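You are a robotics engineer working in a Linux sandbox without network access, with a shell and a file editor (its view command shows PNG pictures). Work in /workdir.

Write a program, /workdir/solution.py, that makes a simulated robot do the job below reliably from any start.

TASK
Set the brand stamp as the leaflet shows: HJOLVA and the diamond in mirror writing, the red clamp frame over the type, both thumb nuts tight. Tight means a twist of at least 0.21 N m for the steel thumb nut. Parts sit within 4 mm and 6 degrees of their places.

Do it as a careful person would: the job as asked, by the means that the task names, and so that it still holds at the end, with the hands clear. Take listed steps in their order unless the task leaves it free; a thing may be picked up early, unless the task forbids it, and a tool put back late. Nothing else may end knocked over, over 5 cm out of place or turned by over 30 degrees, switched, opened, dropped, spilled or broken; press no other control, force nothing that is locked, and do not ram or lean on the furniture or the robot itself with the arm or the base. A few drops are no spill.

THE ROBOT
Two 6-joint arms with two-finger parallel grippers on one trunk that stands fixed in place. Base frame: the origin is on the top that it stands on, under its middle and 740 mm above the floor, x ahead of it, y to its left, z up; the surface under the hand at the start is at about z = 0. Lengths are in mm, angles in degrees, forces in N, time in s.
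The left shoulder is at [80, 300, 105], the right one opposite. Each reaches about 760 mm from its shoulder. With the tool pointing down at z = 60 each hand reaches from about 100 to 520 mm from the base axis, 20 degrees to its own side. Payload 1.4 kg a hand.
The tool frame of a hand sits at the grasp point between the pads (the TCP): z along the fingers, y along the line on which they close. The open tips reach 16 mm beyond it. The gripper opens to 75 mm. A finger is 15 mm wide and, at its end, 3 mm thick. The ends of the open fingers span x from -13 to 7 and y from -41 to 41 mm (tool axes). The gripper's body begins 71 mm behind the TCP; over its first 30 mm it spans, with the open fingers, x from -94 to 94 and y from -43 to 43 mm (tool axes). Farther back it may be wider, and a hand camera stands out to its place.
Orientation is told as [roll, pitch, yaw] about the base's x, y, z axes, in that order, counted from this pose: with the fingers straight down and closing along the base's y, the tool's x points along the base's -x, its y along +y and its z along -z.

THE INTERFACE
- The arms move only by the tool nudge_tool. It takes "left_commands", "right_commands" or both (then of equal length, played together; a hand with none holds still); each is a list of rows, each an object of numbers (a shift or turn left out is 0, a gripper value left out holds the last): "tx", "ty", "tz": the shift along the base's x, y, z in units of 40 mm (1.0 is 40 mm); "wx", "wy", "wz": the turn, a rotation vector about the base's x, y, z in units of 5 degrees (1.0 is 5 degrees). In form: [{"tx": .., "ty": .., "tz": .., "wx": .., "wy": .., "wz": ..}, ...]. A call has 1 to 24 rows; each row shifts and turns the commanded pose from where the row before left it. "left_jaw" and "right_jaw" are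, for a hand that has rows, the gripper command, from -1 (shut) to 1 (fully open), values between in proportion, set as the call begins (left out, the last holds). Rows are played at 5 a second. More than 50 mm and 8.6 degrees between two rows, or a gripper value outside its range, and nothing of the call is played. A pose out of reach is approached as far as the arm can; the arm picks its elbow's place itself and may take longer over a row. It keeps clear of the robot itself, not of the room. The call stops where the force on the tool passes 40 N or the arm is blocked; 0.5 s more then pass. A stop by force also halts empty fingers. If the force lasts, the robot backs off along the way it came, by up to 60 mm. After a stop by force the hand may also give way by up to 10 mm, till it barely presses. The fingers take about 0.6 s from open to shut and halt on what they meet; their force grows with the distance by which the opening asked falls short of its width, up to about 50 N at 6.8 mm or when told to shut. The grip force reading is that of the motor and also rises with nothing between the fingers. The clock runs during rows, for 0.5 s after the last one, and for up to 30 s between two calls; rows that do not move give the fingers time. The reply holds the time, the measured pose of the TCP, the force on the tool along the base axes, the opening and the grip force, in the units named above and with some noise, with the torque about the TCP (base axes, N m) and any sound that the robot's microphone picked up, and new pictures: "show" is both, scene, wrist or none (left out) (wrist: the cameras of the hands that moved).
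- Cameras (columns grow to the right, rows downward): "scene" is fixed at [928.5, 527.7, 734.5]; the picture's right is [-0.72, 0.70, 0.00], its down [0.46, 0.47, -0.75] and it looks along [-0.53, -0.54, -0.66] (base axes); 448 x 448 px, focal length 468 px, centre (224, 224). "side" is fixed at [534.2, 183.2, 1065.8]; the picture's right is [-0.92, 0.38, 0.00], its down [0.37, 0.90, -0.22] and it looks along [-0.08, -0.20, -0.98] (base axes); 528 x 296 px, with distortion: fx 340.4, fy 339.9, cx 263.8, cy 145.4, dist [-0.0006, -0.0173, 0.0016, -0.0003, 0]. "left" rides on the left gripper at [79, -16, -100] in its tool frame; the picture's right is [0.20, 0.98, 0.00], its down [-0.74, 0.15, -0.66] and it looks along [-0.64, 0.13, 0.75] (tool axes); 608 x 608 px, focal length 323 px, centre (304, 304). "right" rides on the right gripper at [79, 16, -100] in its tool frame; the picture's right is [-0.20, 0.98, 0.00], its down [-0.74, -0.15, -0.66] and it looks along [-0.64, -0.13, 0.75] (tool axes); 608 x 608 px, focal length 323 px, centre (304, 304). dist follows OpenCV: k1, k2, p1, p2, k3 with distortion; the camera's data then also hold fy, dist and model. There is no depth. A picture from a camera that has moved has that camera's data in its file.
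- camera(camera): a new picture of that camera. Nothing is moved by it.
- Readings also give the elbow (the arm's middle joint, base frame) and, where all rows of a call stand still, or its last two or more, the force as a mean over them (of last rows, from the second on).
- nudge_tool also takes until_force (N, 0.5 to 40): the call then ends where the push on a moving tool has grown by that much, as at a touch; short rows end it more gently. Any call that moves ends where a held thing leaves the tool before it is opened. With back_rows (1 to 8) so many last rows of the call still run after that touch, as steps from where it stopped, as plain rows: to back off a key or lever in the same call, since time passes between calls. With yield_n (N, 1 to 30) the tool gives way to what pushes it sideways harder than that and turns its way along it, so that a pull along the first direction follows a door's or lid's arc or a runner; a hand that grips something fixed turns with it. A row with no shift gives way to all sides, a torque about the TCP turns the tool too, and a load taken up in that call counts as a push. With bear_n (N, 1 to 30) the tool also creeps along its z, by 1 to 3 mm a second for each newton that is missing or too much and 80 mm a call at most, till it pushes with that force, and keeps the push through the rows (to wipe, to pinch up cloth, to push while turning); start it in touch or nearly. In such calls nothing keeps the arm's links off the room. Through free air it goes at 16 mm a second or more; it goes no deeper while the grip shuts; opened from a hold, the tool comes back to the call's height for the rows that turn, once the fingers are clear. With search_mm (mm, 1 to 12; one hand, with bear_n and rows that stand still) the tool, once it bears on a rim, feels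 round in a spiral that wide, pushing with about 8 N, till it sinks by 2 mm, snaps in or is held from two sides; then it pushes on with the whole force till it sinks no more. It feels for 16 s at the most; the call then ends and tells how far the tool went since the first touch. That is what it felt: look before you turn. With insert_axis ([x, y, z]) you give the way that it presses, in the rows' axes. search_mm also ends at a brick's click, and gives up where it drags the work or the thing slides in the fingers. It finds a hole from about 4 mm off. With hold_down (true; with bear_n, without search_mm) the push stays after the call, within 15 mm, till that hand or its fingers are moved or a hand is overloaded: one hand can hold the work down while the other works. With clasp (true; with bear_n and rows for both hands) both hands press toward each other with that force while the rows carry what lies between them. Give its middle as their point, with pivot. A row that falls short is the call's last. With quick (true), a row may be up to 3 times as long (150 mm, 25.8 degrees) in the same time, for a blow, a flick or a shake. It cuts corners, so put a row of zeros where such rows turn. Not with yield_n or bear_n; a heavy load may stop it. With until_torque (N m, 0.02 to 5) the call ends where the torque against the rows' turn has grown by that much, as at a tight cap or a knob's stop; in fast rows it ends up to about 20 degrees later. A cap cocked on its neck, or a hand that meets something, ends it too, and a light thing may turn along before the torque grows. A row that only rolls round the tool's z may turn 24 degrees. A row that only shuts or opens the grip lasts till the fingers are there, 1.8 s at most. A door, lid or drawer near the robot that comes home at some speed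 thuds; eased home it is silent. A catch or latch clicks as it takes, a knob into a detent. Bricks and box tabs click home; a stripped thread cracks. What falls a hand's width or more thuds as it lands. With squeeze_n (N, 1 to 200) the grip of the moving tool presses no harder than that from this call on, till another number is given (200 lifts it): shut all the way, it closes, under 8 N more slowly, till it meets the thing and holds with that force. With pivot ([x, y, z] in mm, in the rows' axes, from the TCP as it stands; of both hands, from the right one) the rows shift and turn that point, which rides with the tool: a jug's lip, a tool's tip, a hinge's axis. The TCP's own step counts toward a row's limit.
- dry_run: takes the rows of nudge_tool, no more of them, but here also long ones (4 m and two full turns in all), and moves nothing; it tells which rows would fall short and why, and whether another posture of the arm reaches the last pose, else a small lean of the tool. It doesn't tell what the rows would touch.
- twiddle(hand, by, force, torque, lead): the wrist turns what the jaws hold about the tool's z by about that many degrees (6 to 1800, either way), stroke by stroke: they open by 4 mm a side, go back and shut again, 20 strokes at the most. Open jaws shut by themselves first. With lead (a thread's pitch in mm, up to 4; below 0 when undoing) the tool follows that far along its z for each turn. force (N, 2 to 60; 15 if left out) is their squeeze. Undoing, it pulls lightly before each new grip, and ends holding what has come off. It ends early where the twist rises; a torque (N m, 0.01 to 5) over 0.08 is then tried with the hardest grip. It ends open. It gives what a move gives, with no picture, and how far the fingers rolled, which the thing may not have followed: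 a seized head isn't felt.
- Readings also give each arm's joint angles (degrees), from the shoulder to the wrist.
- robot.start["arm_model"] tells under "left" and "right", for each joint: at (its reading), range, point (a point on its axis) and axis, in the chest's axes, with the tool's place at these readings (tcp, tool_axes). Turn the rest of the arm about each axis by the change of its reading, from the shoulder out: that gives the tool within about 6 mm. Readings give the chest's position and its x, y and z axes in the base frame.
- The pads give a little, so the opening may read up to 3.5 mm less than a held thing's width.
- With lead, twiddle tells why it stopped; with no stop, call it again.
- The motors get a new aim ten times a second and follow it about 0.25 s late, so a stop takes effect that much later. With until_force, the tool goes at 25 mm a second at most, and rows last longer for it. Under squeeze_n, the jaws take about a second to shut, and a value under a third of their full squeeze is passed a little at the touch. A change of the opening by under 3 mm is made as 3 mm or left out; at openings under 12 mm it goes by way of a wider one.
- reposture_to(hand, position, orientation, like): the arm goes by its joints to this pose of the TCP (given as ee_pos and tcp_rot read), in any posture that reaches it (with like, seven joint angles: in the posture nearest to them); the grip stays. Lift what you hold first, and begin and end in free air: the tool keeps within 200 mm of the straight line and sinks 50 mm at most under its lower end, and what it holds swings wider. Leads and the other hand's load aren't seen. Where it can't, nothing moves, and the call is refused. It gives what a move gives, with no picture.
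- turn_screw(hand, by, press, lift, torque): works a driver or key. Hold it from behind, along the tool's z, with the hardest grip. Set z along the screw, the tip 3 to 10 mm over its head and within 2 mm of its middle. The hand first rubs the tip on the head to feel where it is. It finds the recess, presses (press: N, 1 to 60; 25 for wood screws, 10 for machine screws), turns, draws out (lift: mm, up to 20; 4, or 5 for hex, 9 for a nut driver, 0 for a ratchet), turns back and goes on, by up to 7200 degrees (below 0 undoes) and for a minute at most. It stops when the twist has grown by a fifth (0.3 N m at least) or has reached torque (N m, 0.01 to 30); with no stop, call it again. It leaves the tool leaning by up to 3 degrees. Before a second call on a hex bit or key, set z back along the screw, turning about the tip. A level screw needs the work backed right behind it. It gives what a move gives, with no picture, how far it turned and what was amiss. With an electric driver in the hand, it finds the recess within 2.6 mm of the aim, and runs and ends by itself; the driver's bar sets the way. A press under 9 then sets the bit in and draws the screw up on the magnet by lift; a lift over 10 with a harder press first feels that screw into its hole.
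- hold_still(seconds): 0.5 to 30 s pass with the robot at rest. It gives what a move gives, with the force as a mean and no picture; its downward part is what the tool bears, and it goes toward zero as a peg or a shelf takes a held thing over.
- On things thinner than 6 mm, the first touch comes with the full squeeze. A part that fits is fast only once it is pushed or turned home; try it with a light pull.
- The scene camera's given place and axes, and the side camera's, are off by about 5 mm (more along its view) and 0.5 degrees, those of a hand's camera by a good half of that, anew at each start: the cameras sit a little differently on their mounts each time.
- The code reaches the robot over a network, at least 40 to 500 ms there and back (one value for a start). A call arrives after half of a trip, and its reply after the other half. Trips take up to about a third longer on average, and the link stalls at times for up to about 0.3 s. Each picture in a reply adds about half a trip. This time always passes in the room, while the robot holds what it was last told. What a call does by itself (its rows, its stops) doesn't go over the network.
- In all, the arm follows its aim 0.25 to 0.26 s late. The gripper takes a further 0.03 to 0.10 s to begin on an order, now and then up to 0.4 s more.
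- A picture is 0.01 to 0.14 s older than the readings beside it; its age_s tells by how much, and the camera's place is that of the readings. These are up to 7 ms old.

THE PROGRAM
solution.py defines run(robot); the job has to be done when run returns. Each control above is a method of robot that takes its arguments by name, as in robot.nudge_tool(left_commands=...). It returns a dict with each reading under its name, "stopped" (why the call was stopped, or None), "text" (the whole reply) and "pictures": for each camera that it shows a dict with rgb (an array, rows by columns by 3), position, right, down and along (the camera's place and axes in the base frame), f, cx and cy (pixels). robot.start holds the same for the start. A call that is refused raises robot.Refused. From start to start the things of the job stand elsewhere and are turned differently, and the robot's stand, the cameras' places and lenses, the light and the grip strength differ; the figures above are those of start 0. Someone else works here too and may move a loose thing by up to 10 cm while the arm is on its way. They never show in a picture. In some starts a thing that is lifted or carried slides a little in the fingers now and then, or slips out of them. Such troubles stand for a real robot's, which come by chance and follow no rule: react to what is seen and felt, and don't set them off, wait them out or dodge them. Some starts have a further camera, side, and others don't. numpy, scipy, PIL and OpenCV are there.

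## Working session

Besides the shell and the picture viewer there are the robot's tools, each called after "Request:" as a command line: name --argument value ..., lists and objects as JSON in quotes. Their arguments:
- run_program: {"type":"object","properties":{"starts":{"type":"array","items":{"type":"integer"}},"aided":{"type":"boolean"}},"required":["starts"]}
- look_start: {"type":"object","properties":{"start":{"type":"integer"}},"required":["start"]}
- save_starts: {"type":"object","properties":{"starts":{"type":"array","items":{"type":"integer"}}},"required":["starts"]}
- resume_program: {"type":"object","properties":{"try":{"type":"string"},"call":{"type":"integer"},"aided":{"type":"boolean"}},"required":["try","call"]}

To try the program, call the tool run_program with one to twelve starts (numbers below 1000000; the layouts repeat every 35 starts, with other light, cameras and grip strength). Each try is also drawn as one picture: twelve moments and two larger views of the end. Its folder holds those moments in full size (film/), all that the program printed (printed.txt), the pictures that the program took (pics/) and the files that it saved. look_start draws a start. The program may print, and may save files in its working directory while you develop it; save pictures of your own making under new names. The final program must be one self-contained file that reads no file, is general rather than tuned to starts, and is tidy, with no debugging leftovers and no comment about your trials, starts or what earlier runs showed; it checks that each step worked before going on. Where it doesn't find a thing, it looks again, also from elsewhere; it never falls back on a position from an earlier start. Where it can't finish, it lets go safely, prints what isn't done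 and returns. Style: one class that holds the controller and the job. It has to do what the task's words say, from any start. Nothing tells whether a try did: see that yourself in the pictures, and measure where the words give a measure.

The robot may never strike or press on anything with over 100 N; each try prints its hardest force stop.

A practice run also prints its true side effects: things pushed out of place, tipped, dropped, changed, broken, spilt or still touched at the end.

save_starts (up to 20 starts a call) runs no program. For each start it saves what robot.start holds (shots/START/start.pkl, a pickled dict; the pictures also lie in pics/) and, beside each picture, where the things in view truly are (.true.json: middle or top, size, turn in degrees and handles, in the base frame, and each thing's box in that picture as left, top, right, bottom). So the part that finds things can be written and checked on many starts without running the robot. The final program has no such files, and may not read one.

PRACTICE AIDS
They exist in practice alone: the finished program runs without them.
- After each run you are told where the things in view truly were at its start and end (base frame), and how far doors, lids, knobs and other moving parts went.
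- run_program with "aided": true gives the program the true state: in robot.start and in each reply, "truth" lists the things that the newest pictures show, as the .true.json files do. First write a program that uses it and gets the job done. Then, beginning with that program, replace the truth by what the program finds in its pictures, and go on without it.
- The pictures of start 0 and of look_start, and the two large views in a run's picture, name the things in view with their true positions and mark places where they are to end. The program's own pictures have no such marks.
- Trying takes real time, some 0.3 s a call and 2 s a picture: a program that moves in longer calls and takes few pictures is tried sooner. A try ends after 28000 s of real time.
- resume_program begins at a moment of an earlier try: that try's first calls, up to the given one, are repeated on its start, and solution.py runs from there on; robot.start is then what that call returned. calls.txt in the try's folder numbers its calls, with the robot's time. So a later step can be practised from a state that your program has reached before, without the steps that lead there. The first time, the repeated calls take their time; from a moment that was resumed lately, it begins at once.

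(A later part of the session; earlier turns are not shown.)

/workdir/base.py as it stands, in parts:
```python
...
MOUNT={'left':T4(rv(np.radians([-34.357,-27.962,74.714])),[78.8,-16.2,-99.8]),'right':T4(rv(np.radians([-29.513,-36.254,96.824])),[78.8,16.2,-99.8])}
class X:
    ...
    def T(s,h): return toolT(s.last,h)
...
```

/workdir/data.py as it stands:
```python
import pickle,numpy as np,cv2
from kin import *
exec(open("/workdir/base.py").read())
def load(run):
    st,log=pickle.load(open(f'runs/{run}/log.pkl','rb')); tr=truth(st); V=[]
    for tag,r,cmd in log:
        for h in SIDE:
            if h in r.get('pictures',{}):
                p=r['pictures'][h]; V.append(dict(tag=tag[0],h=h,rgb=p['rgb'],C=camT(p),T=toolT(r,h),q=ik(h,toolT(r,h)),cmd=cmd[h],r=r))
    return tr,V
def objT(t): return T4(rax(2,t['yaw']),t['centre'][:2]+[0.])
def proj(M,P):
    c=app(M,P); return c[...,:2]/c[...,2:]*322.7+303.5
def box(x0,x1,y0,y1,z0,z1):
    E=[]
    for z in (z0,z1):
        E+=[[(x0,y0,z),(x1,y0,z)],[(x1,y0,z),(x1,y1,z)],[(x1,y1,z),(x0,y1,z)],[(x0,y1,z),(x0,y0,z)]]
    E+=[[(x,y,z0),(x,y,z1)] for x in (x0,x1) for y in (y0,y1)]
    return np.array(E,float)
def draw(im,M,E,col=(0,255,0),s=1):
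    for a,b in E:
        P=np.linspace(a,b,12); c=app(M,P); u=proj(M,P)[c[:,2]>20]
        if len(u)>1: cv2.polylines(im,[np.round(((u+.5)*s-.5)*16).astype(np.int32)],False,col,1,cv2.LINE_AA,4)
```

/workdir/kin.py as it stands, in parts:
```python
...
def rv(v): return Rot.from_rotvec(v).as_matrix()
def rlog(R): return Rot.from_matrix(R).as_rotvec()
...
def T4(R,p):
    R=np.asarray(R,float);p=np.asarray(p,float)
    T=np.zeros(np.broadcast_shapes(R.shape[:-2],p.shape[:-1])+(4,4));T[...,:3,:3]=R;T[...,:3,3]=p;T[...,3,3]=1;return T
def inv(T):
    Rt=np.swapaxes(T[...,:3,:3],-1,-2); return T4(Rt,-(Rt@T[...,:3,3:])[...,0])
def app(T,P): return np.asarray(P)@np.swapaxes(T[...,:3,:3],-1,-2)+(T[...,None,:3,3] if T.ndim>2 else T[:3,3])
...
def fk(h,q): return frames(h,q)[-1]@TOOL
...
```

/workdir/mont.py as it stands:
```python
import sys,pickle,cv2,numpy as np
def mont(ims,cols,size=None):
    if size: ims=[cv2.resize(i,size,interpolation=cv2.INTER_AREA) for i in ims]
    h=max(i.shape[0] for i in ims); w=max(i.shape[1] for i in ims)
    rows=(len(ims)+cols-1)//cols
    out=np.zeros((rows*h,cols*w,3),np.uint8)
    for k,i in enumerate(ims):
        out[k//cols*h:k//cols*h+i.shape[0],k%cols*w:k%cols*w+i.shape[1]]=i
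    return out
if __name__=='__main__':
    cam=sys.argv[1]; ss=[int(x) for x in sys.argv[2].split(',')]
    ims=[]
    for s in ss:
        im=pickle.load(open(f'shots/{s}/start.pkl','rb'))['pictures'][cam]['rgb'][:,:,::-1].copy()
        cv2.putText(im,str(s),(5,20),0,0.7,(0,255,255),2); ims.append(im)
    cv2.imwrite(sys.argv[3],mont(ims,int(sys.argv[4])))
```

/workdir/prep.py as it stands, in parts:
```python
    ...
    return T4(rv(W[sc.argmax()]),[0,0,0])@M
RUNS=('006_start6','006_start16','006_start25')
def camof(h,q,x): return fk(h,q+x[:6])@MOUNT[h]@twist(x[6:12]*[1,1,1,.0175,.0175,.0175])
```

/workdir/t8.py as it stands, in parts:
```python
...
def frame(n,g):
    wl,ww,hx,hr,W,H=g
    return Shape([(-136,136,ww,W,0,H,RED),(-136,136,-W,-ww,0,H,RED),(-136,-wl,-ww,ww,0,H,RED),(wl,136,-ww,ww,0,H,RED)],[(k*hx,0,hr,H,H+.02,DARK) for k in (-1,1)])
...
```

View /workdir/v/a.png

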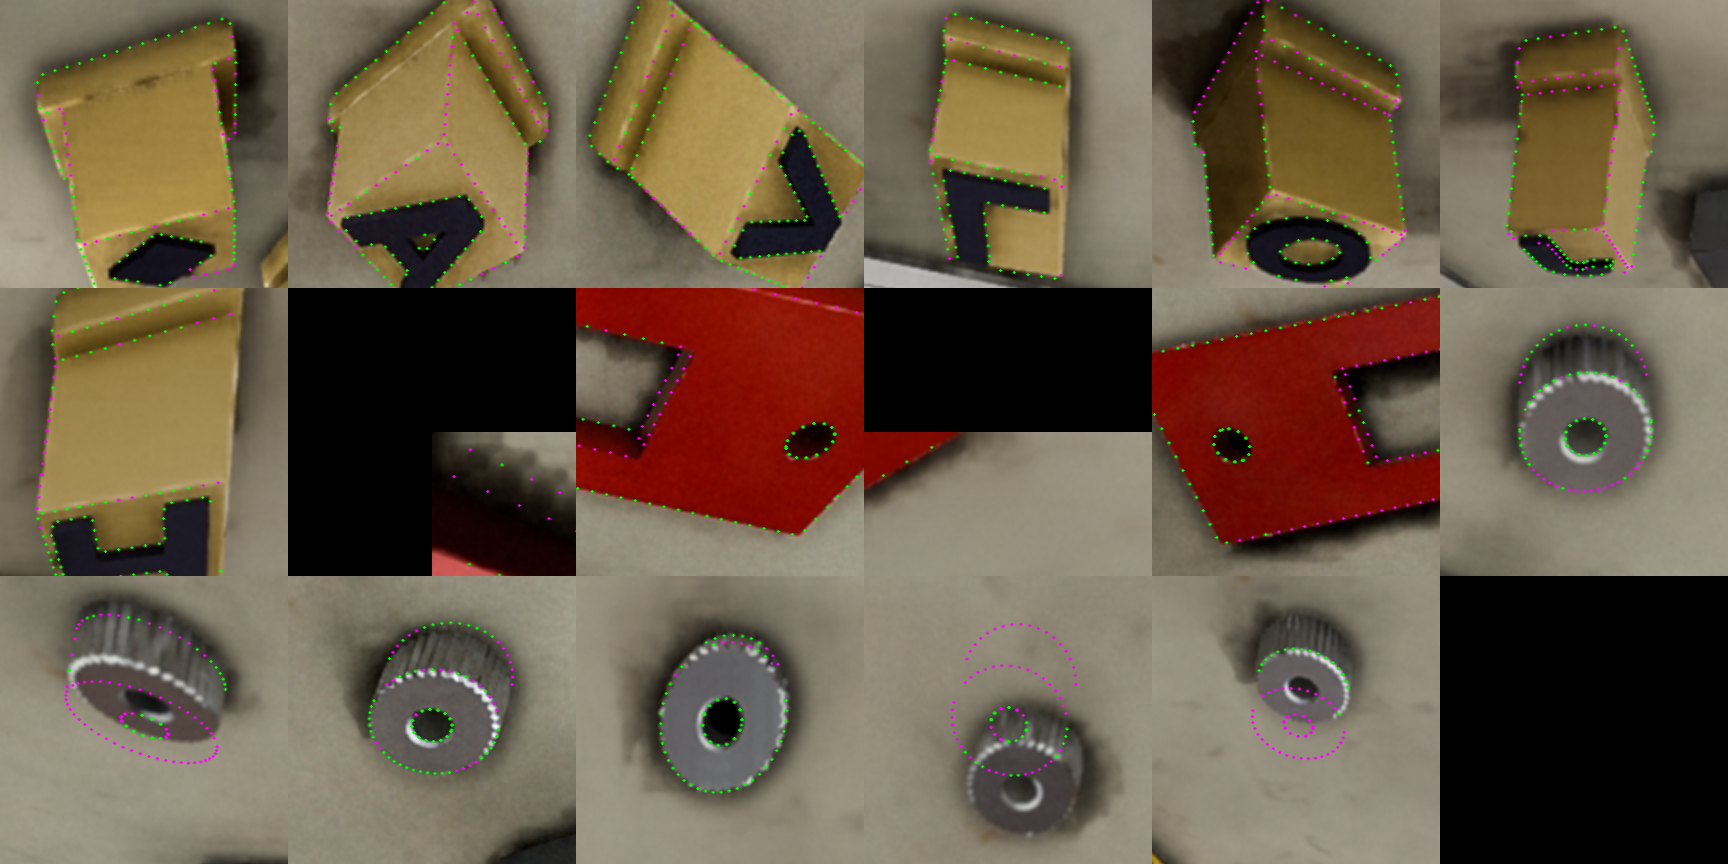

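```bash
cd /workdir; cat > vis.py <<'E'
# ---------------------------------------------------------------- shapes
FOCAL, CENTRE = 322.7, 303.5
TABLE, DARK, YELLOW, BRASS, RED, STEEL, INK = range(7)
COLOUR = np.array([[140, 140, 140], [42, 46, 58], [191, 161, 45], [160, 135, 75],
                   [130, 12, 10], [100, 105, 125], [23, 22, 45]], float)
INK_Z = 34.5, 36.0


def contrast_table():
    """For each pair of materials, the colour direction in which their common edge shows."""
    step = COLOUR[None] - COLOUR[:, None]
    for m in (YELLOW, BRASS, RED, STEEL):
        step[TABLE, m] -= step[TABLE, m].mean()
        step[m, TABLE] = -step[TABLE, m]
    step[TABLE, STEEL] *= 4
    step[STEEL, TABLE] *= 4
    size = np.maximum(np.linalg.norm(step, axis=-1, keepdims=True), 1)
    step /= size
    step[TABLE, STEEL] *= 2.5
    step[STEEL, TABLE] *= 2.5
    return step


CONTRAST = contrast_table()


class Shape:
    """A part made of boxes, upright cylinders and a raised glyph, in its own frame."""

    def __init__(self, boxes=(), cylinders=(), glyph=()):
        self.boxes = np.array(boxes, float).reshape(-1, 7)
        self.cylinders = np.array(cylinders, float).reshape(-1, 6)
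        self.glyph = [np.array(loop, float) for loop in glyph]
        lines = []
        for x0, x1, y0, y1, z0, z1, _ in self.boxes:
            lines += [[(x0, y, z), (x1, y, z)] for y in (y0, y1) for z in (z0, z1)]
            lines += [[(x, y0, z), (x, y1, z)] for x in (x0, x1) for z in (z0, z1)]
            lines += [[(x, y, z0), (x, y, z1)] for x in (x0, x1) for y in (y0, y1)]
        for loop in self.glyph:
            lines += [[(*a, z), (*b, z)] for a, b in zip(loop, np.roll(loop, -1, 0)) for z in INK_Z]
        for x, y, r, z0, z1, _ in self.cylinders:
            ring = arc(x, y, r, r, 0, 360, 17 if r < 8 else 41)
            lines += [[(*a, z), (*b, z)] for a, b in zip(ring, ring[1:]) for z in ({z1} if z1 - z0 < 1 else {z0, z1})]
        self.lines = np.array(lines, float)
        self.low, self.high = self.lines.min((0, 1)), self.lines.max((0, 1))
        self.middle, self.radius = (self.low + self.high) / 2, norm(self.high - self.low) / 2
        if self.glyph:
            self.ink = np.zeros((641, 641), np.uint8)
            cv2.fillPoly(self.ink, [np.round(loop * 320 + 5120).astype(np.int32) for loop in self.glyph], 1, shift=4)

    def samples(self, eye, step):
        """Points and directions along all edges, spaced by the angle `step` as seen from `eye`."""
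        lines = [self.lines]
        for x, y, r, z0, z1, _ in self.cylinders:
            toward = np.arctan2(eye[1] - y, eye[0] - x)
            spread = np.arccos(min(1, r / np.hypot(eye[1] - y, eye[0] - x)))
            lines += [[[(x + r * np.cos(a), y + r * np.sin(a), z) for z in (z0, z1)]]
                      for a in (toward - spread, toward + spread) if z1 - z0 >= 1]
        lines = np.concatenate(lines)
        along = lines[:, 1] - lines[:, 0]
        count = np.clip(norm(along) / (step * norm(lines.mean(1) - eye)), 1, 70).astype(int)
        i = np.repeat(np.arange(len(lines)), count)
        t = (np.arange(len(i)) - (np.cumsum(count) - count)[i] + .5) / count[i]
        return lines[i, 0] + t[:, None] * along[i], unit(along)[i]

    def cast(self, eye, rays):
        """Depth, material and face of the first hit of each ray."""
        rays = np.where(np.abs(rays) < 1e-9, 1e-9, rays)
        hits = []
        for box in self.boxes:
            a, b = (box[0:6:2] - eye) / rays, (box[1:6:2] - eye) / rays
            enter = np.minimum(a, b)
            hits.append((enter.max(1), enter.max(1) < np.maximum(a, b).min(1), box[6], enter.argmax(1)))
        for x, y, r, z0, z1, material in self.cylinders:
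            off = eye[:2] - [x, y]
            a, b = (rays[:, :2] ** 2).sum(1), rays[:, :2] @ off
            root = np.sqrt(np.maximum(b * b - a * (off @ off - r * r), 0))
            caps = (np.array([[z0], [z1]]) - eye[2]) / rays[:, 2]
            t = np.maximum((-b - root) / a, caps.min(0))
            hits.append((t, t < np.minimum((root - b) / a, caps.max(0)), material, np.where(t > caps.min(0), 3, 2)))
        for z in (INK_Z[0] + .01, INK_Z[1]) if self.glyph else ():
            t = (z - eye[2]) / rays[:, 2]
            x, y = np.clip(np.round((eye[:2] + t[:, None] * rays[:, :2]) * 20 + 320), 0, 640).astype(int).T
            hits.append((t, self.ink[y, x] > 0, INK, np.full(len(rays), 2)))
        depth = np.array([np.where(hit & (t > 0), t, np.inf) for t, hit, _, _ in hits])
        first, every = depth.argmin(0), np.arange(len(rays))
        return depth[first, every], np.array([h[2] for h in hits], int)[first], np.array([h[3] for h in hits])[first, every]


def arc(x, y, a, b, start, end, count):
    return [(x + a * np.cos(t), y + b * np.sin(t)) for t in np.radians(np.linspace(start, end, count))]


def mirrored(half):
    return half + [(-x, y) for x, y in half[::-1] if x]


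def type_shape(width, *glyph):
    w = width / 2
    return Shape([(-w, w, -17, 17, 0, 7.8, BRASS), (-w, w, -13, 13, 7.8, INK_Z[0], BRASS)], glyph=glyph)


WIDTH = {"diamond": 18, "A": 29, "V": 26, "L": 22, "O": 28, "J": 20, "H": 25}
GLYPH = {
    "diamond": [mirrored([(0, 9.7), (7.1, 0), (0, -9.7)])],
    "A": [mirrored([(3.4, 10.7), (12.8, -10.7), (6.6, -10.7), (4.9, -7)]), mirrored([(0, 4.4), (3.1, -2.8)])],
    "V": [mirrored([(0, -3.9), (5.3, 10.65), (11.2, 10.65), (3.2, -10.65)])],
    "L": [[(3.2, 10.6), (9.1, 10.6), (9.1, -10.6), (-9.1, -10.6), (-9.1, -6.2), (3.2, -6.2)]],
    "O": [arc(0, 0, 12.25, 10.7, 0, 342, 20), arc(0, 0, 6.1, 6.5, 0, 336, 15)],
    "J": [[(-2.1, 10.55), (-8.3, 10.55)] + arc(-.15, -4.35, 8.15, 6.45, 180, 360, 9) + arc(.1, -4.35, 2.15, 1.9, 360, 180, 5)],
    "H": [mirrored([(4.9, 2.35), (4.9, 10.7), (10.75, 10.7), (10.75, -10.7), (4.9, -10.7), (4.9, -2.35)])],
}
SHAPE = {name: type_shape(WIDTH[name], *GLYPH[name]) for name in WIDTH}
SHAPE["chase"] = Shape(
    [(-142, 142, 17.3, 37.5, 0, 18, DARK), (-142, 142, -37.5, -17.3, 0, 18, DARK),
     (-142, -85.3, -17.3, 17.3, 0, 18, DARK), (85.3, 142, -17.3, 17.3, 0, 18, DARK),
     (-85.3, 85.3, -17.3, 17.3, 0, 10, DARK), (-110.3, 110.3, -38.5, -30.6, 4.8, 18.3, YELLOW)],
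    [(x, 0, 3.9, 18, 38.6, STEEL) for x in (-120, 120)])
SHAPE["frame"] = Shape(
    [(-136, 136, 13.6, 27, 0, 9, RED), (-136, 136, -27, -13.6, 0, 9, RED),
     (-136, -86, -13.6, 13.6, 0, 9, RED), (86, 136, -13.6, 13.6, 0, 9, RED)],
    [(x, 0, 4.6, 9, 9.02, DARK) for x in (-120, 120)])
SHAPE["nut 1"] = SHAPE["nut 2"] = Shape(cylinders=[(0, 0, 14, 0, 12, STEEL), (0, 0, 4.4, 12, 12.02, INK)])


# ---------------------------------------------------------------- edge fitting
def project(points):
    return points[..., :2] / np.maximum(points[..., 2:], 1e-3) * FOCAL + CENTRE


def rays_of(pixels):
    return np.concatenate([(pixels - CENTRE) / FOCAL, np.ones_like(pixels[..., :1], float)], -1)


def cast(scene, pixels):
    """What each pixel would show of a scene of (shape, pose in the camera) pairs."""
    rays = rays_of(pixels)
    depth, material, face = np.full(len(rays), 1e5), np.full(len(rays), TABLE), np.full(len(rays), -1)
    for shape, pose in scene:
        near = np.nonzero(norm(np.cross(rays, app(pose, shape.middle))) < shape.radius * norm(rays))[0]
        if len(near):
            back = inv(pose)
            t, m, f = shape.cast(back[:3, 3], rays[near] @ back[:3, :3].T)
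            first = t < depth[near]
            depth[near[first]], material[near[first]], face[near[first]] = t[first], m[first], f[first]
    return depth, material, face


def visible_edges(shape, pose, free, others=(), step=4, gap=2.5):
    """Edge points in view: their places on the part, normals in the picture and materials on both sides."""
    points, along = shape.samples(inv(pose)[:3, 3], step / FOCAL)
    seen = app(pose, points)
    pixels = project(seen)
    tangent = project(app(pose, points + .1 * along)) - pixels
    ok = (seen[:, 2] > 25) & (np.abs(pixels - CENTRE) < 299).all(1) & (norm(tangent) * seen[:, 2] > .02 * FOCAL)
    ok[ok] = free[pixels[ok, 1].astype(int), pixels[ok, 0].astype(int)]
    points, seen, pixels, normal = points[ok], seen[ok], pixels[ok], unit(tangent[ok])[:, ::-1] * [-1, 1]
    probes = np.vstack([pixels + k * normal for k in (-gap, -.3, .3, gap)])
    z, m, f = (a.reshape(4, -1) for a in cast([(shape, pose), *others], probes))
    ok = (np.abs(np.minimum(z[1], z[2]) - seen[:, 2]) < 1.5) & (m[0] == m[1]) & (m[2] == m[3])
    ok &= (m[1] != m[2]) | ((f[0] == f[1]) & (f[2] == f[3]) & ((f[1] != f[2]) | (np.abs(z[1] - z[2]) > 3)))
    return points[ok], normal[ok], m[1][ok], m[2][ok]


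def lookup(image, pixels):
    x, y = np.moveaxis(pixels.astype(np.float32), -1, 0)
    return cv2.remap(image, x, y, cv2.INTER_LINEAR, borderMode=cv2.BORDER_REPLICATE)


def edge_profiles(image, pixels, normal, a, b, reach):
    """How strongly the expected edge shows at each offset across it."""
    offsets = np.arange(-reach - 1, reach + 1.01, .5)
    line = pixels[:, None] + offsets[:, None] * normal[:, None]
    colours = sum(lookup(image, line + k * normal[:, None, ::-1] * [1, -1]) for k in (-1.3, 0, 1.3)) / 3
    slope = colours[:, 4:] - colours[:, :-4]
    signed = np.maximum((slope * CONTRAST[a, b][:, None]).sum(-1), 0)
    return offsets[2:-2], np.where((a == b)[:, None], norm(slope), signed)


def nearest_peaks(offsets, profile, expected, width):
    peak = np.zeros_like(profile)
    peak[:, 1:-1] = profile[:, 1:-1] * ((profile[:, 1:-1] >= profile[:, :-2]) & (profile[:, 1:-1] > profile[:, 2:]))
    j = np.clip((peak * np.exp(-.5 * ((offsets - expected[:, None]) / width) ** 2)).argmax(1), 1, len(offsets) - 2)
    i = np.arange(len(j))
    left, top, right = profile[i, j - 1], profile[i, j], profile[i, j + 1]
    return offsets[j] + np.clip(.25 * (left - right) / np.minimum(left - 2 * top + right, -1e-6), -.5, .5), peak[i, j]


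Fit = namedtuple("Fit", "pose info quality count points weights")


def fit_edges(image, shape, pose, prior, free, others=(), reaches=(8, 4, 2.5)):
    """Moves a part's pose in the camera until its edges lie on the picture's. `prior` holds it back."""
    start = pose
    for reach in reaches:
        points, normal, a, b = visible_edges(shape, pose, free, others)
        if (a != b).sum() < 8:
            return None
        trust = np.where(a == b, .2, 1) * np.where((points[:, 2] < .1) & (a + b == DARK + TABLE), .1, 1)
        first = project(app(pose, points))
        offsets, profile = edge_profiles(image, first, normal, a, b, reach + 1)
        for k in (1, .7, .5, .35):
            seen = app(pose, points)
            now = ((project(seen) - first) * normal).sum(1)
            found, strength = nearest_peaks(offsets, profile, now, reach * k)
            miss = found - now
            weights = trust * strength ** 2 / (strength ** 2 + 200) / (1 + (miss / (.35 * reach * k + .4)) ** 2)
            grad = np.c_[normal, -(normal * seen[:, :2]).sum(1) / seen[:, 2]] * (FOCAL / seen[:, 2:]) @ pose[:3, :3]
            jac = np.c_[grad, np.cross(points, grad)]
            info = (jac.T * weights) @ jac
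            pose = pose @ twist(np.linalg.solve(info + prior, jac.T @ (weights * miss) - prior @ untwist(inv(start) @ pose)))
    good = (np.abs(miss) < 1.3) & (strength > 9)
    clear = trust == 1
    return Fit(pose, info, good[clear].mean() if clear.any() else 0., int(clear.sum()), points, good)
E
cat >> kin.py <<'E'
from collections import namedtuple
import cv2
def norm(v): return np.linalg.norm(v,axis=-1)
def unit(v): return v/np.maximum(norm(v),1e-9)[...,None]
def twist(x): return T4(rv(x[...,3:]),x[...,:3])
def untwist(T): return np.concatenate([T[...,:3,3],rlog(T[...,:3,:3])],-1)
E
cat > prep2.py <<'E'
from data import *
from fit import handmask
from mont import mont
from scipy.optimize import least_squares
exec(open('/workdir/vis.py').read())
np.set_printoptions(precision=2,suppress=True,linewidth=170)
NM={'diamond':'diamond','a':'A','v':'V','l':'L','o':'O','j':'J','h':'H','chase':'chase','frame':'frame','nut1':'nut 1','nut2':'nut 2'}
def camof(h,q,x): return fk(h,q+x[:6])@MOUNT[h]@twist(x[6:12]*[1,1,1,.0175,.0175,.0175])
def align(img,scene,free,rng=4,n=17,blur=2.5):
    P=[];N=[];D=[]
    for k,(sh,M) in enumerate(scene):
        p,nn,a,b=visible_edges(sh,M,free,scene[:k]+scene[k+1:],step=8,gap=1);s=a!=b;P.append(app(M,p[s]));N.append(nn[s]);D.append(CONTRAST[a[s],b[s]])
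    P,N,D=map(np.vstack,(P,N,D))
    if len(P)<10: return np.eye(4)
    if len(P)>300: i=np.linspace(0,len(P)-1,300).astype(int);P,N,D=P[i],N[i],D[i]
    sm=cv2.GaussianBlur(img,(0,0),blur);gx,gy=cv2.Sobel(sm,-1,1,0)/8,cv2.Sobel(sm,-1,0,1)/8
    a=np.linspace(-rng,rng,n);W=np.radians(np.stack(np.meshgrid(a,a,a[::2]),-1).reshape(-1,3))
    u=project(P@rv(W).transpose(0,2,1));sc=np.tanh(sum((lookup(g,u)*D).sum(-1)*N[:,k] for k,g in enumerate((gx,gy)))/6).mean(1)
    return T4(rv(W[sc.argmax()]),[0,0,0])
def showf(img,fits,sc=2):
    im=cv2.resize(np.clip(img,0,255).astype(np.uint8)[:,:,::-1],None,fx=sc,fy=sc,interpolation=cv2.INTER_CUBIC)
    for f in fits:
        for u,w in zip(project(app(f.pose,f.points)),f.weights):
            cv2.circle(im,tuple(np.round(((u+.5)*sc-.5)*16).astype(int)),12,(0,255,0) if w else (255,0,255),-1,cv2.LINE_AA,4)
    return im
def soften(f,shape):
    """measurement covariance in the part's twist"""
    eye=inv(f.pose)[:3,3]-shape.middle;d=norm(eye);r=eye/d
    C=np.linalg.inv(f.info/(1+f.count/60)+np.diag([1e-3]*3+[1e-1]*3))*.5
    C[:3,:3]+=np.outer(r,r)*(d*d/FOCAL*.15/min(shape.radius,60))**2+np.eye(3)*(d/FOCAL*.2)**2
    return np.linalg.cholesky(np.linalg.inv(C)).T
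E
cat > t9.py <<'E'
from prep2 import *
ALL=pickle.load(open('all.pkl','rb'));OUT={}
for run,(tr,V) in ALL.items():
    O={NM[n]:objT(t) for n,t in tr.items() if n in NM};O['chase']=O['chase']@twist(np.array([0,.5,0,0,0,0]))
    for v in V: v['C2']=v['C1']
    for rnd in range(3):
        for v in V:
            img=v['img'].astype(np.float32)*np.float32([140/150,140/143,140/125]);Ci=inv(v['C2'])
            if rnd==0: Ci=align(img,[(SHAPE[n],Ci@O[n]) for n in O],v['free'],5,21)@Ci
            v['fits']={}
            for n in O:
                M=Ci@O[n]
                if norm(M[:3,3])>450: continue
                f=fit_edges(img,SHAPE[n],M,np.diag([.05]*3+[1e3]*3),v['free'],[(SHAPE[k],Ci@O[k]) for k in O if k!=n],(10,6,3,2.5) if rnd==0 else (4,2.5))
                if f and f.quality>.6 and f.count>20: v['fits'][n]=(f,soften(f,SHAPE[n]))
            v['C2']=inv(Ci)
        # Gauss-Newton on free cameras + planar objects
        names=list(O);O0={NM[n]:objT(t) for n,t in tr.items() if n in NM}
        for it in range(6):
            N=6*len(V)+3*len(O);H=np.zeros((N,N));b=np.zeros(N);chi=[]
            for i,v in enumerate(V):
                H[6*i:6*i+6,6*i:6*i+6]+=np.diag([1/20**2]*3+[1/.1**2]*3)
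                for n,(f,L) in v['fits'].items():
                    k=6*len(V)+3*names.index(n);fn=lambda d:L@untwist(inv(inv(v['C2']@twist(d[:6]))@O[n]@twist(np.r_[d[6:8],0,0,0,d[8]]))@f.pose)
                    r=fn(np.zeros(9));Jm=np.array([(r-fn(d))/1e-4 for d in np.eye(9)*1e-4]).T;w=1/(1+r@r/12);ix=np.r_[6*i:6*i+6,k:k+3];chi.append(r@r)
                    H[np.ix_(ix,ix)]+=w*Jm.T@Jm;b[ix]+=w*Jm.T@r
            for j,n in enumerate(names):
                k=6*len(V)+3*j;e=untwist(inv(O[n])@O0[n])[[0,1,5]];W=np.array([1/.5**2,1/.5**2,1/.005**2]);H[k:k+3,k:k+3]+=np.diag(W);b[k:k+3]+=W*e
            d=np.linalg.solve(H,b)
            for i,v in enumerate(V): v['C2']=v['C2']@twist(d[6*i:6*i+6]);v['H']=H[6*i:6*i+6,6*i:6*i+6]
            for j,n in enumerate(names): k=6*len(V)+3*j;O[n]=O[n]@twist(np.r_[d[k:k+2],0,0,0,d[k+2]])
        print(run,rnd,len(chi),np.percentile(chi,[25,50,75,90]),np.mean([len(v['fits']) for v in V]))
    print({n:untwist(inv(O0[n])@O[n])[[0,1,5]]*[1,1,57.3] for n in O})
    OUT[run]=[{k:v[k] for k in ('h','q','cmd','C','T','C2','H')}|{'n':len(v['fits'])} for v in V]
    if run=='006_start6': cv2.imwrite('v/a.png',mont([showf(v['img'],[f for f,L in v['fits'].values()],1.4)[:520] for v in V[5::14]],2))
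pickle.dump(OUT,open('cams.pkl','wb'))
E
rm -f v/a.png; time python3 t9.py
```

```text
006_start6 0 197 [0.6  1.   2.49 5.64] 3.283333333333333
006_start6 1 198 [0.59 0.98 2.52 5.19] 3.3
006_start6 2 199 [0.58 1.01 2.46 5.28] 3.316666666666667
{'chase': array([-0.23,  0.42, -0.04]), 'diamond': array([ 0.3 , -0.88,  0.17]), 'A': array([-1.22,  0.29,  0.03]), 'V': array([ 0.21, -0.81,  0.33]), 'L': array([ 0.97, -0.42, -0.05]), 'O': array([ 0.69, -0.28,  0.06]), 'J': array([-0.85, -0.31,  0.12]), 'H': array([0.42, 0.09, 0.04]), 'frame': array([-0.49, -0.71,  0.07]), 'nut 1': array([0.4, 0.5, 0. ]), 'nut 2': array([0.13, 0.62, 0.01])}
006_start16 0 210 [0.72 1.71 3.41 6.61] 3.6842105263157894
006_start16 1 210 [0.71 1.58 3.43 6.36] 3.6842105263157894
006_start16 2 210 [0.71 1.64 3.42 6.56] 3.6842105263157894
{'chase': array([-0.02, -0.52,  0.3 ]), 'diamond': array([-0.19, -0.44,  0.26]), 'A': array([0.07, 0.12, 0.08]), 'V': array([-0.14,  0.18, -0.23]), 'L': array([-0.19,  0.11,  0.03]), 'O': array([-0.64,  0.58, -0.01]), 'J': array([-0.36, -0.41,  0.04]), 'H': array([-0.94,  0.21, -0.1 ]), 'frame': array([ 0.36, -0.58,  0.06]), 'nut 1': array([-0.04, -0.09,  0.  ]), 'nut 2': array([-0.07, -0.52,  0.01])}
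006_start25 0 180 [ 0.72  1.78  3.78 10.82] 3.103448275862069
006_start25 1 179 [0.66 1.56 2.86 5.22] 3.086206896551724
006_start25 2 180 [0.71 1.52 2.78 5.  ] 3.103448275862069
{'chase': array([-0.07,  0.25,  0.39]), 'diamond': array([ 0.17, -1.46, -0.03]), 'A': array([-0.35, -0.37, -0.27]), 'V': array([-0.03, -0.27, -0.34]), 'L': array([-0.64,  0.7 , -0.09]), 'O': array([-0.55,  0.53, -0.06]), 'J': array([ 0.7 , -0.25, -0.14]), 'H': array([-0.72, -0.57, -0.05]), 'frame': array([ 0.37,  0.68, -0.09]), 'nut 1': array([ 0.,  0., -0.]), 'nut 2': array([-0.52, -0.28, -0.02])}
real	0m50.043s
user	0m49.220s
sys	0m2.579s
```

View /workdir/v/a.png

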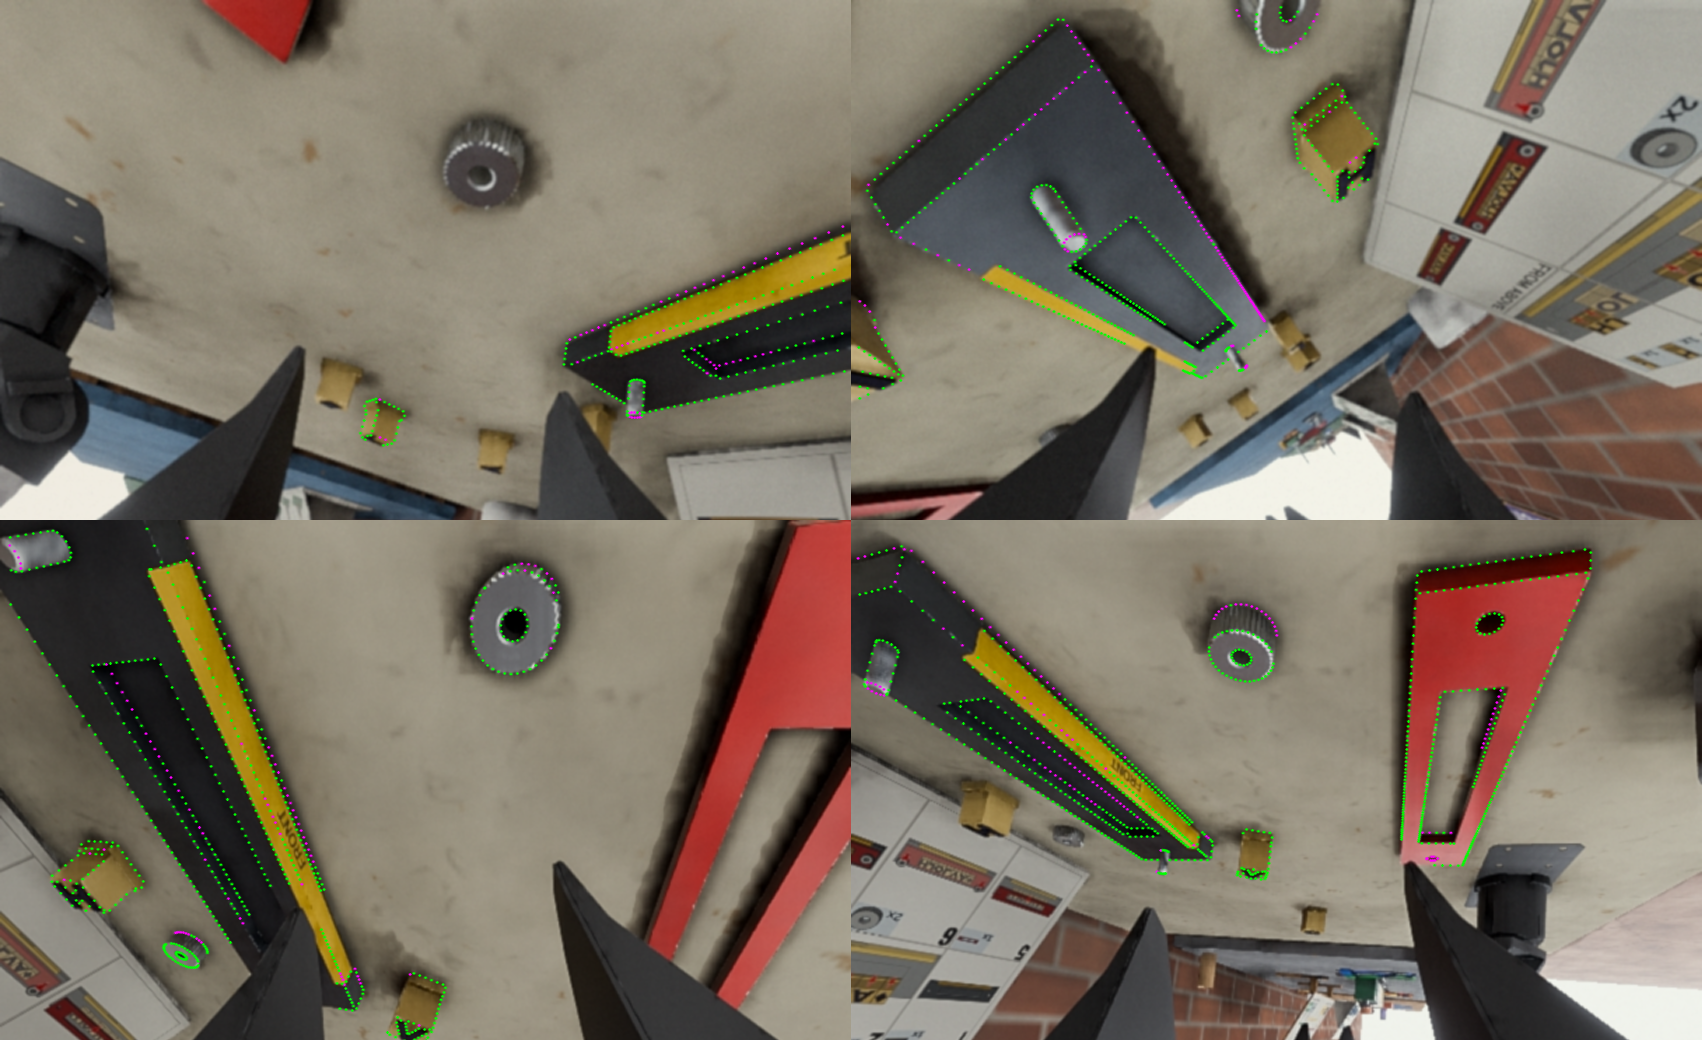

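```bash
cd /workdir; ls; cat kin.py; cat base.py
```

```text
all.pkl
base.py
cams.pkl
chasefits.pkl
crop.py
data.py
e1.py
e2.py
e3.py
fit.py
kin.py
m.py
mont.py
pics
prep.py
prep2.py
runs
shots
solution.py
start0
t1.py
t2.py
t3.py
t4.py
t5.py
t6.py
t7.py
t8.py
t9.py
tab.py
v
vis.py
import numpy as np
from scipy.spatial.transform import Rotation as Rot
DOWN=np.diag([-1.,1.,-1.])
def rv(v): return Rot.from_rotvec(v).as_matrix()
def rlog(R): return Rot.from_matrix(R).as_rotvec()
def rpy(a): return Rot.from_euler('xyz',a,degrees=True).as_matrix()@DOWN
def torpy(R): return Rot.from_matrix(R@DOWN.T).as_euler('xyz',degrees=True)
def rax(i,deg):
    a=np.radians(np.asarray(deg,float)); R=np.zeros(a.shape+(3,3)); j,k=(i+1)%3,(i+2)%3
    R[...,i,i]=1;R[...,j,j]=R[...,k,k]=np.cos(a);R[...,k,j]=np.sin(a);R[...,j,k]=-np.sin(a); return R
def T4(R,p):
    R=np.asarray(R,float);p=np.asarray(p,float)
    T=np.zeros(np.broadcast_shapes(R.shape[:-2],p.shape[:-1])+(4,4));T[...,:3,:3]=R;T[...,:3,3]=p;T[...,3,3]=1;return T
def inv(T):
    Rt=np.swapaxes(T[...,:3,:3],-1,-2); return T4(Rt,-(Rt@T[...,:3,3:])[...,0])
def app(T,P): return np.asarray(P)@np.swapaxes(T[...,:3,:3],-1,-2)+(T[...,None,:3,3] if T.ndim>2 else T[:3,3])
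SIDE={'left':1,'right':-1}
TOOL=T4(np.array([[0,0,1.],[0,1,0],[-1,0,0]]),[166.4,0,-44.])
LO=np.array([-148,-88,2,-88,-88,-118.]);HI=np.array([148,118,175,88,88,118.])
def frames(h,q):
    q=np.asarray(q,float)
    F=[T4(rax(2,q[...,0]),[60,300*SIDE[h],105.])]
    for R,p in ((rax(1,q[...,1]),[20,0,0]),(rax(1,q[...,2]-90),[0,0,264]),(rax(1,q[...,3]),[245,0,60]),(rax(2,q[...,4]),[74,0,0]),(rax(0,q[...,5]),[0,0,0])):
        F.append(F[-1]@T4(R,p))
    return F
def fk(h,q): return frames(h,q)[-1]@TOOL
def ik(h,T):
    W=T@inv(TOOL); w=W[...,:3,3]-[60,300*SIDE[h],105.]
    q0=np.degrees(np.arctan2(w[...,1],w[...,0])); M=rax(2,-q0)@W[...,:3,:3]
    q4=np.degrees(np.arcsin(np.clip(M[...,1,0],-1,1))); a=np.arctan2(-M[...,2,0],M[...,0,0])
    q5=np.degrees(np.arctan2(-M[...,1,2],M[...,1,1]))
    x=np.hypot(w[...,0],w[...,1])-20-74*np.cos(a); z=w[...,2]+74*np.sin(a)
    d=np.hypot(x,z); L1,L2=264,np.hypot(245,60)
    with np.errstate(invalid='ignore'):
        q1=np.degrees(np.arctan2(x,z)-np.arccos((d*d+L1*L1-L2*L2)/(2*d*L1)))
        q2=np.degrees(np.arccos((d*d-L1*L1-L2*L2)/(2*L1*L2))+np.arctan2(60,245))
    return np.stack([q0,q1,q2,np.degrees(a)-q1-q2+90,q4,q5],-1)
def margin(q): return np.nan_to_num(np.minimum(q-LO,HI-q).min(-1),nan=-99)
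def toolT(r,h): return T4(rpy(r[h+'_tcp_rot']),r[h+'_ee_pos'])
def camT(p):
    U,_,V=np.linalg.svd(np.array([p['right'],p['down'],p['along']]).T); return T4(U@V,p['position'])
from collections import namedtuple
import cv2
def norm(v): return np.linalg.norm(v,axis=-1)
def unit(v): return v/np.maximum(norm(v),1e-9)[...,None]
def twist(x): return T4(rv(x[...,3:]),x[...,:3])
def untwist(T): return np.concatenate([T[...,:3,3],rlog(T[...,:3,:3])],-1)
import pickle,time
MOUNT={'left':T4(rv(np.radians([-34.357,-27.962,74.714])),[78.8,-16.2,-99.8]),'right':T4(rv(np.radians([-29.513,-36.254,96.824])),[78.8,16.2,-99.8])}
class X:
    def __init__(s,robot):
        s.r=robot; s.last=robot.start; s.log=[]
        s.cmd={h:s.q(h) for h in SIDE}
    def T(s,h): return toolT(s.last,h)
    def q(s,h): return ik(h,s.T(h))
    def keep(s,r,tag=''):
        if 'left_ee_pos' in r: s.last=r
        s.log.append((tag,{k:v for k,v in r.items() if k!='text'},{h:s.cmd[h].copy() for h in SIDE}))
        return r
    def say(s,h,tag=''):
        r=s.last
        print(tag,'t',r['t'],h,r[h+'_ee_pos'],r[h+'_tcp_rot'],'F',r[h+'_ft_force'],'T',r[h+'_ft_torque'],'w',r[h+'_width'],r[h+'_gripper_force'],'q',s.q(h).round(1),r['stopped'])
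    def rows(s,h,Ts):
        return [dict(zip(('tx','ty','tz','wx','wy','wz'),map(float,np.r_[(b[:3,3]-a[:3,3])/40,np.degrees(rlog(b[:3,:3]@a[:3,:3].T))/5]))) for a,b in zip(Ts[:-1],Ts[1:])]
    def play(s,h,rows,tag='',show=None,jaw=None,**kw):
        if jaw is not None: kw[h+'_jaw']=jaw
        while rows:
            if show and len(rows)<=24: kw['show']=show
            r=s.keep(s.r.nudge_tool(**{h+'_commands':rows[:24]},**kw),(tag,h)); rows=rows[24:]
            if r['stopped']: print('STOP',r['stopped']); break
        return r
    def goq(s,h,q,tail=0,step=40,astep=7,**kw):
        for n in range(1,200):
            Ts=fk(h,np.linspace(s.cmd[h],q,n+1)); rows=s.rows(h,Ts)
            if all(np.linalg.norm([r['tx'],r['ty'],r['tz']])*40<step and np.linalg.norm([r['wx'],r['wy'],r['wz']])*5<astep for r in rows): break
        s.cmd[h]=np.array(q,float)
        return s.play(h,rows+[{'tx':0.}]*tail,**kw)
    def save(s): pickle.dump((s.r.start,s.log),open('log.pkl','wb'))
def truth(r):
    out={}
    for t in r['truth']:
        n=t['name'].replace('letter ','').replace(' type','').replace('steel thumb ','').replace('stamp ','').replace('clamp ','')
        if n=='nut': n='nut2' if 'nut1' in out else 'nut1'
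        out[n]=t
    return out
```

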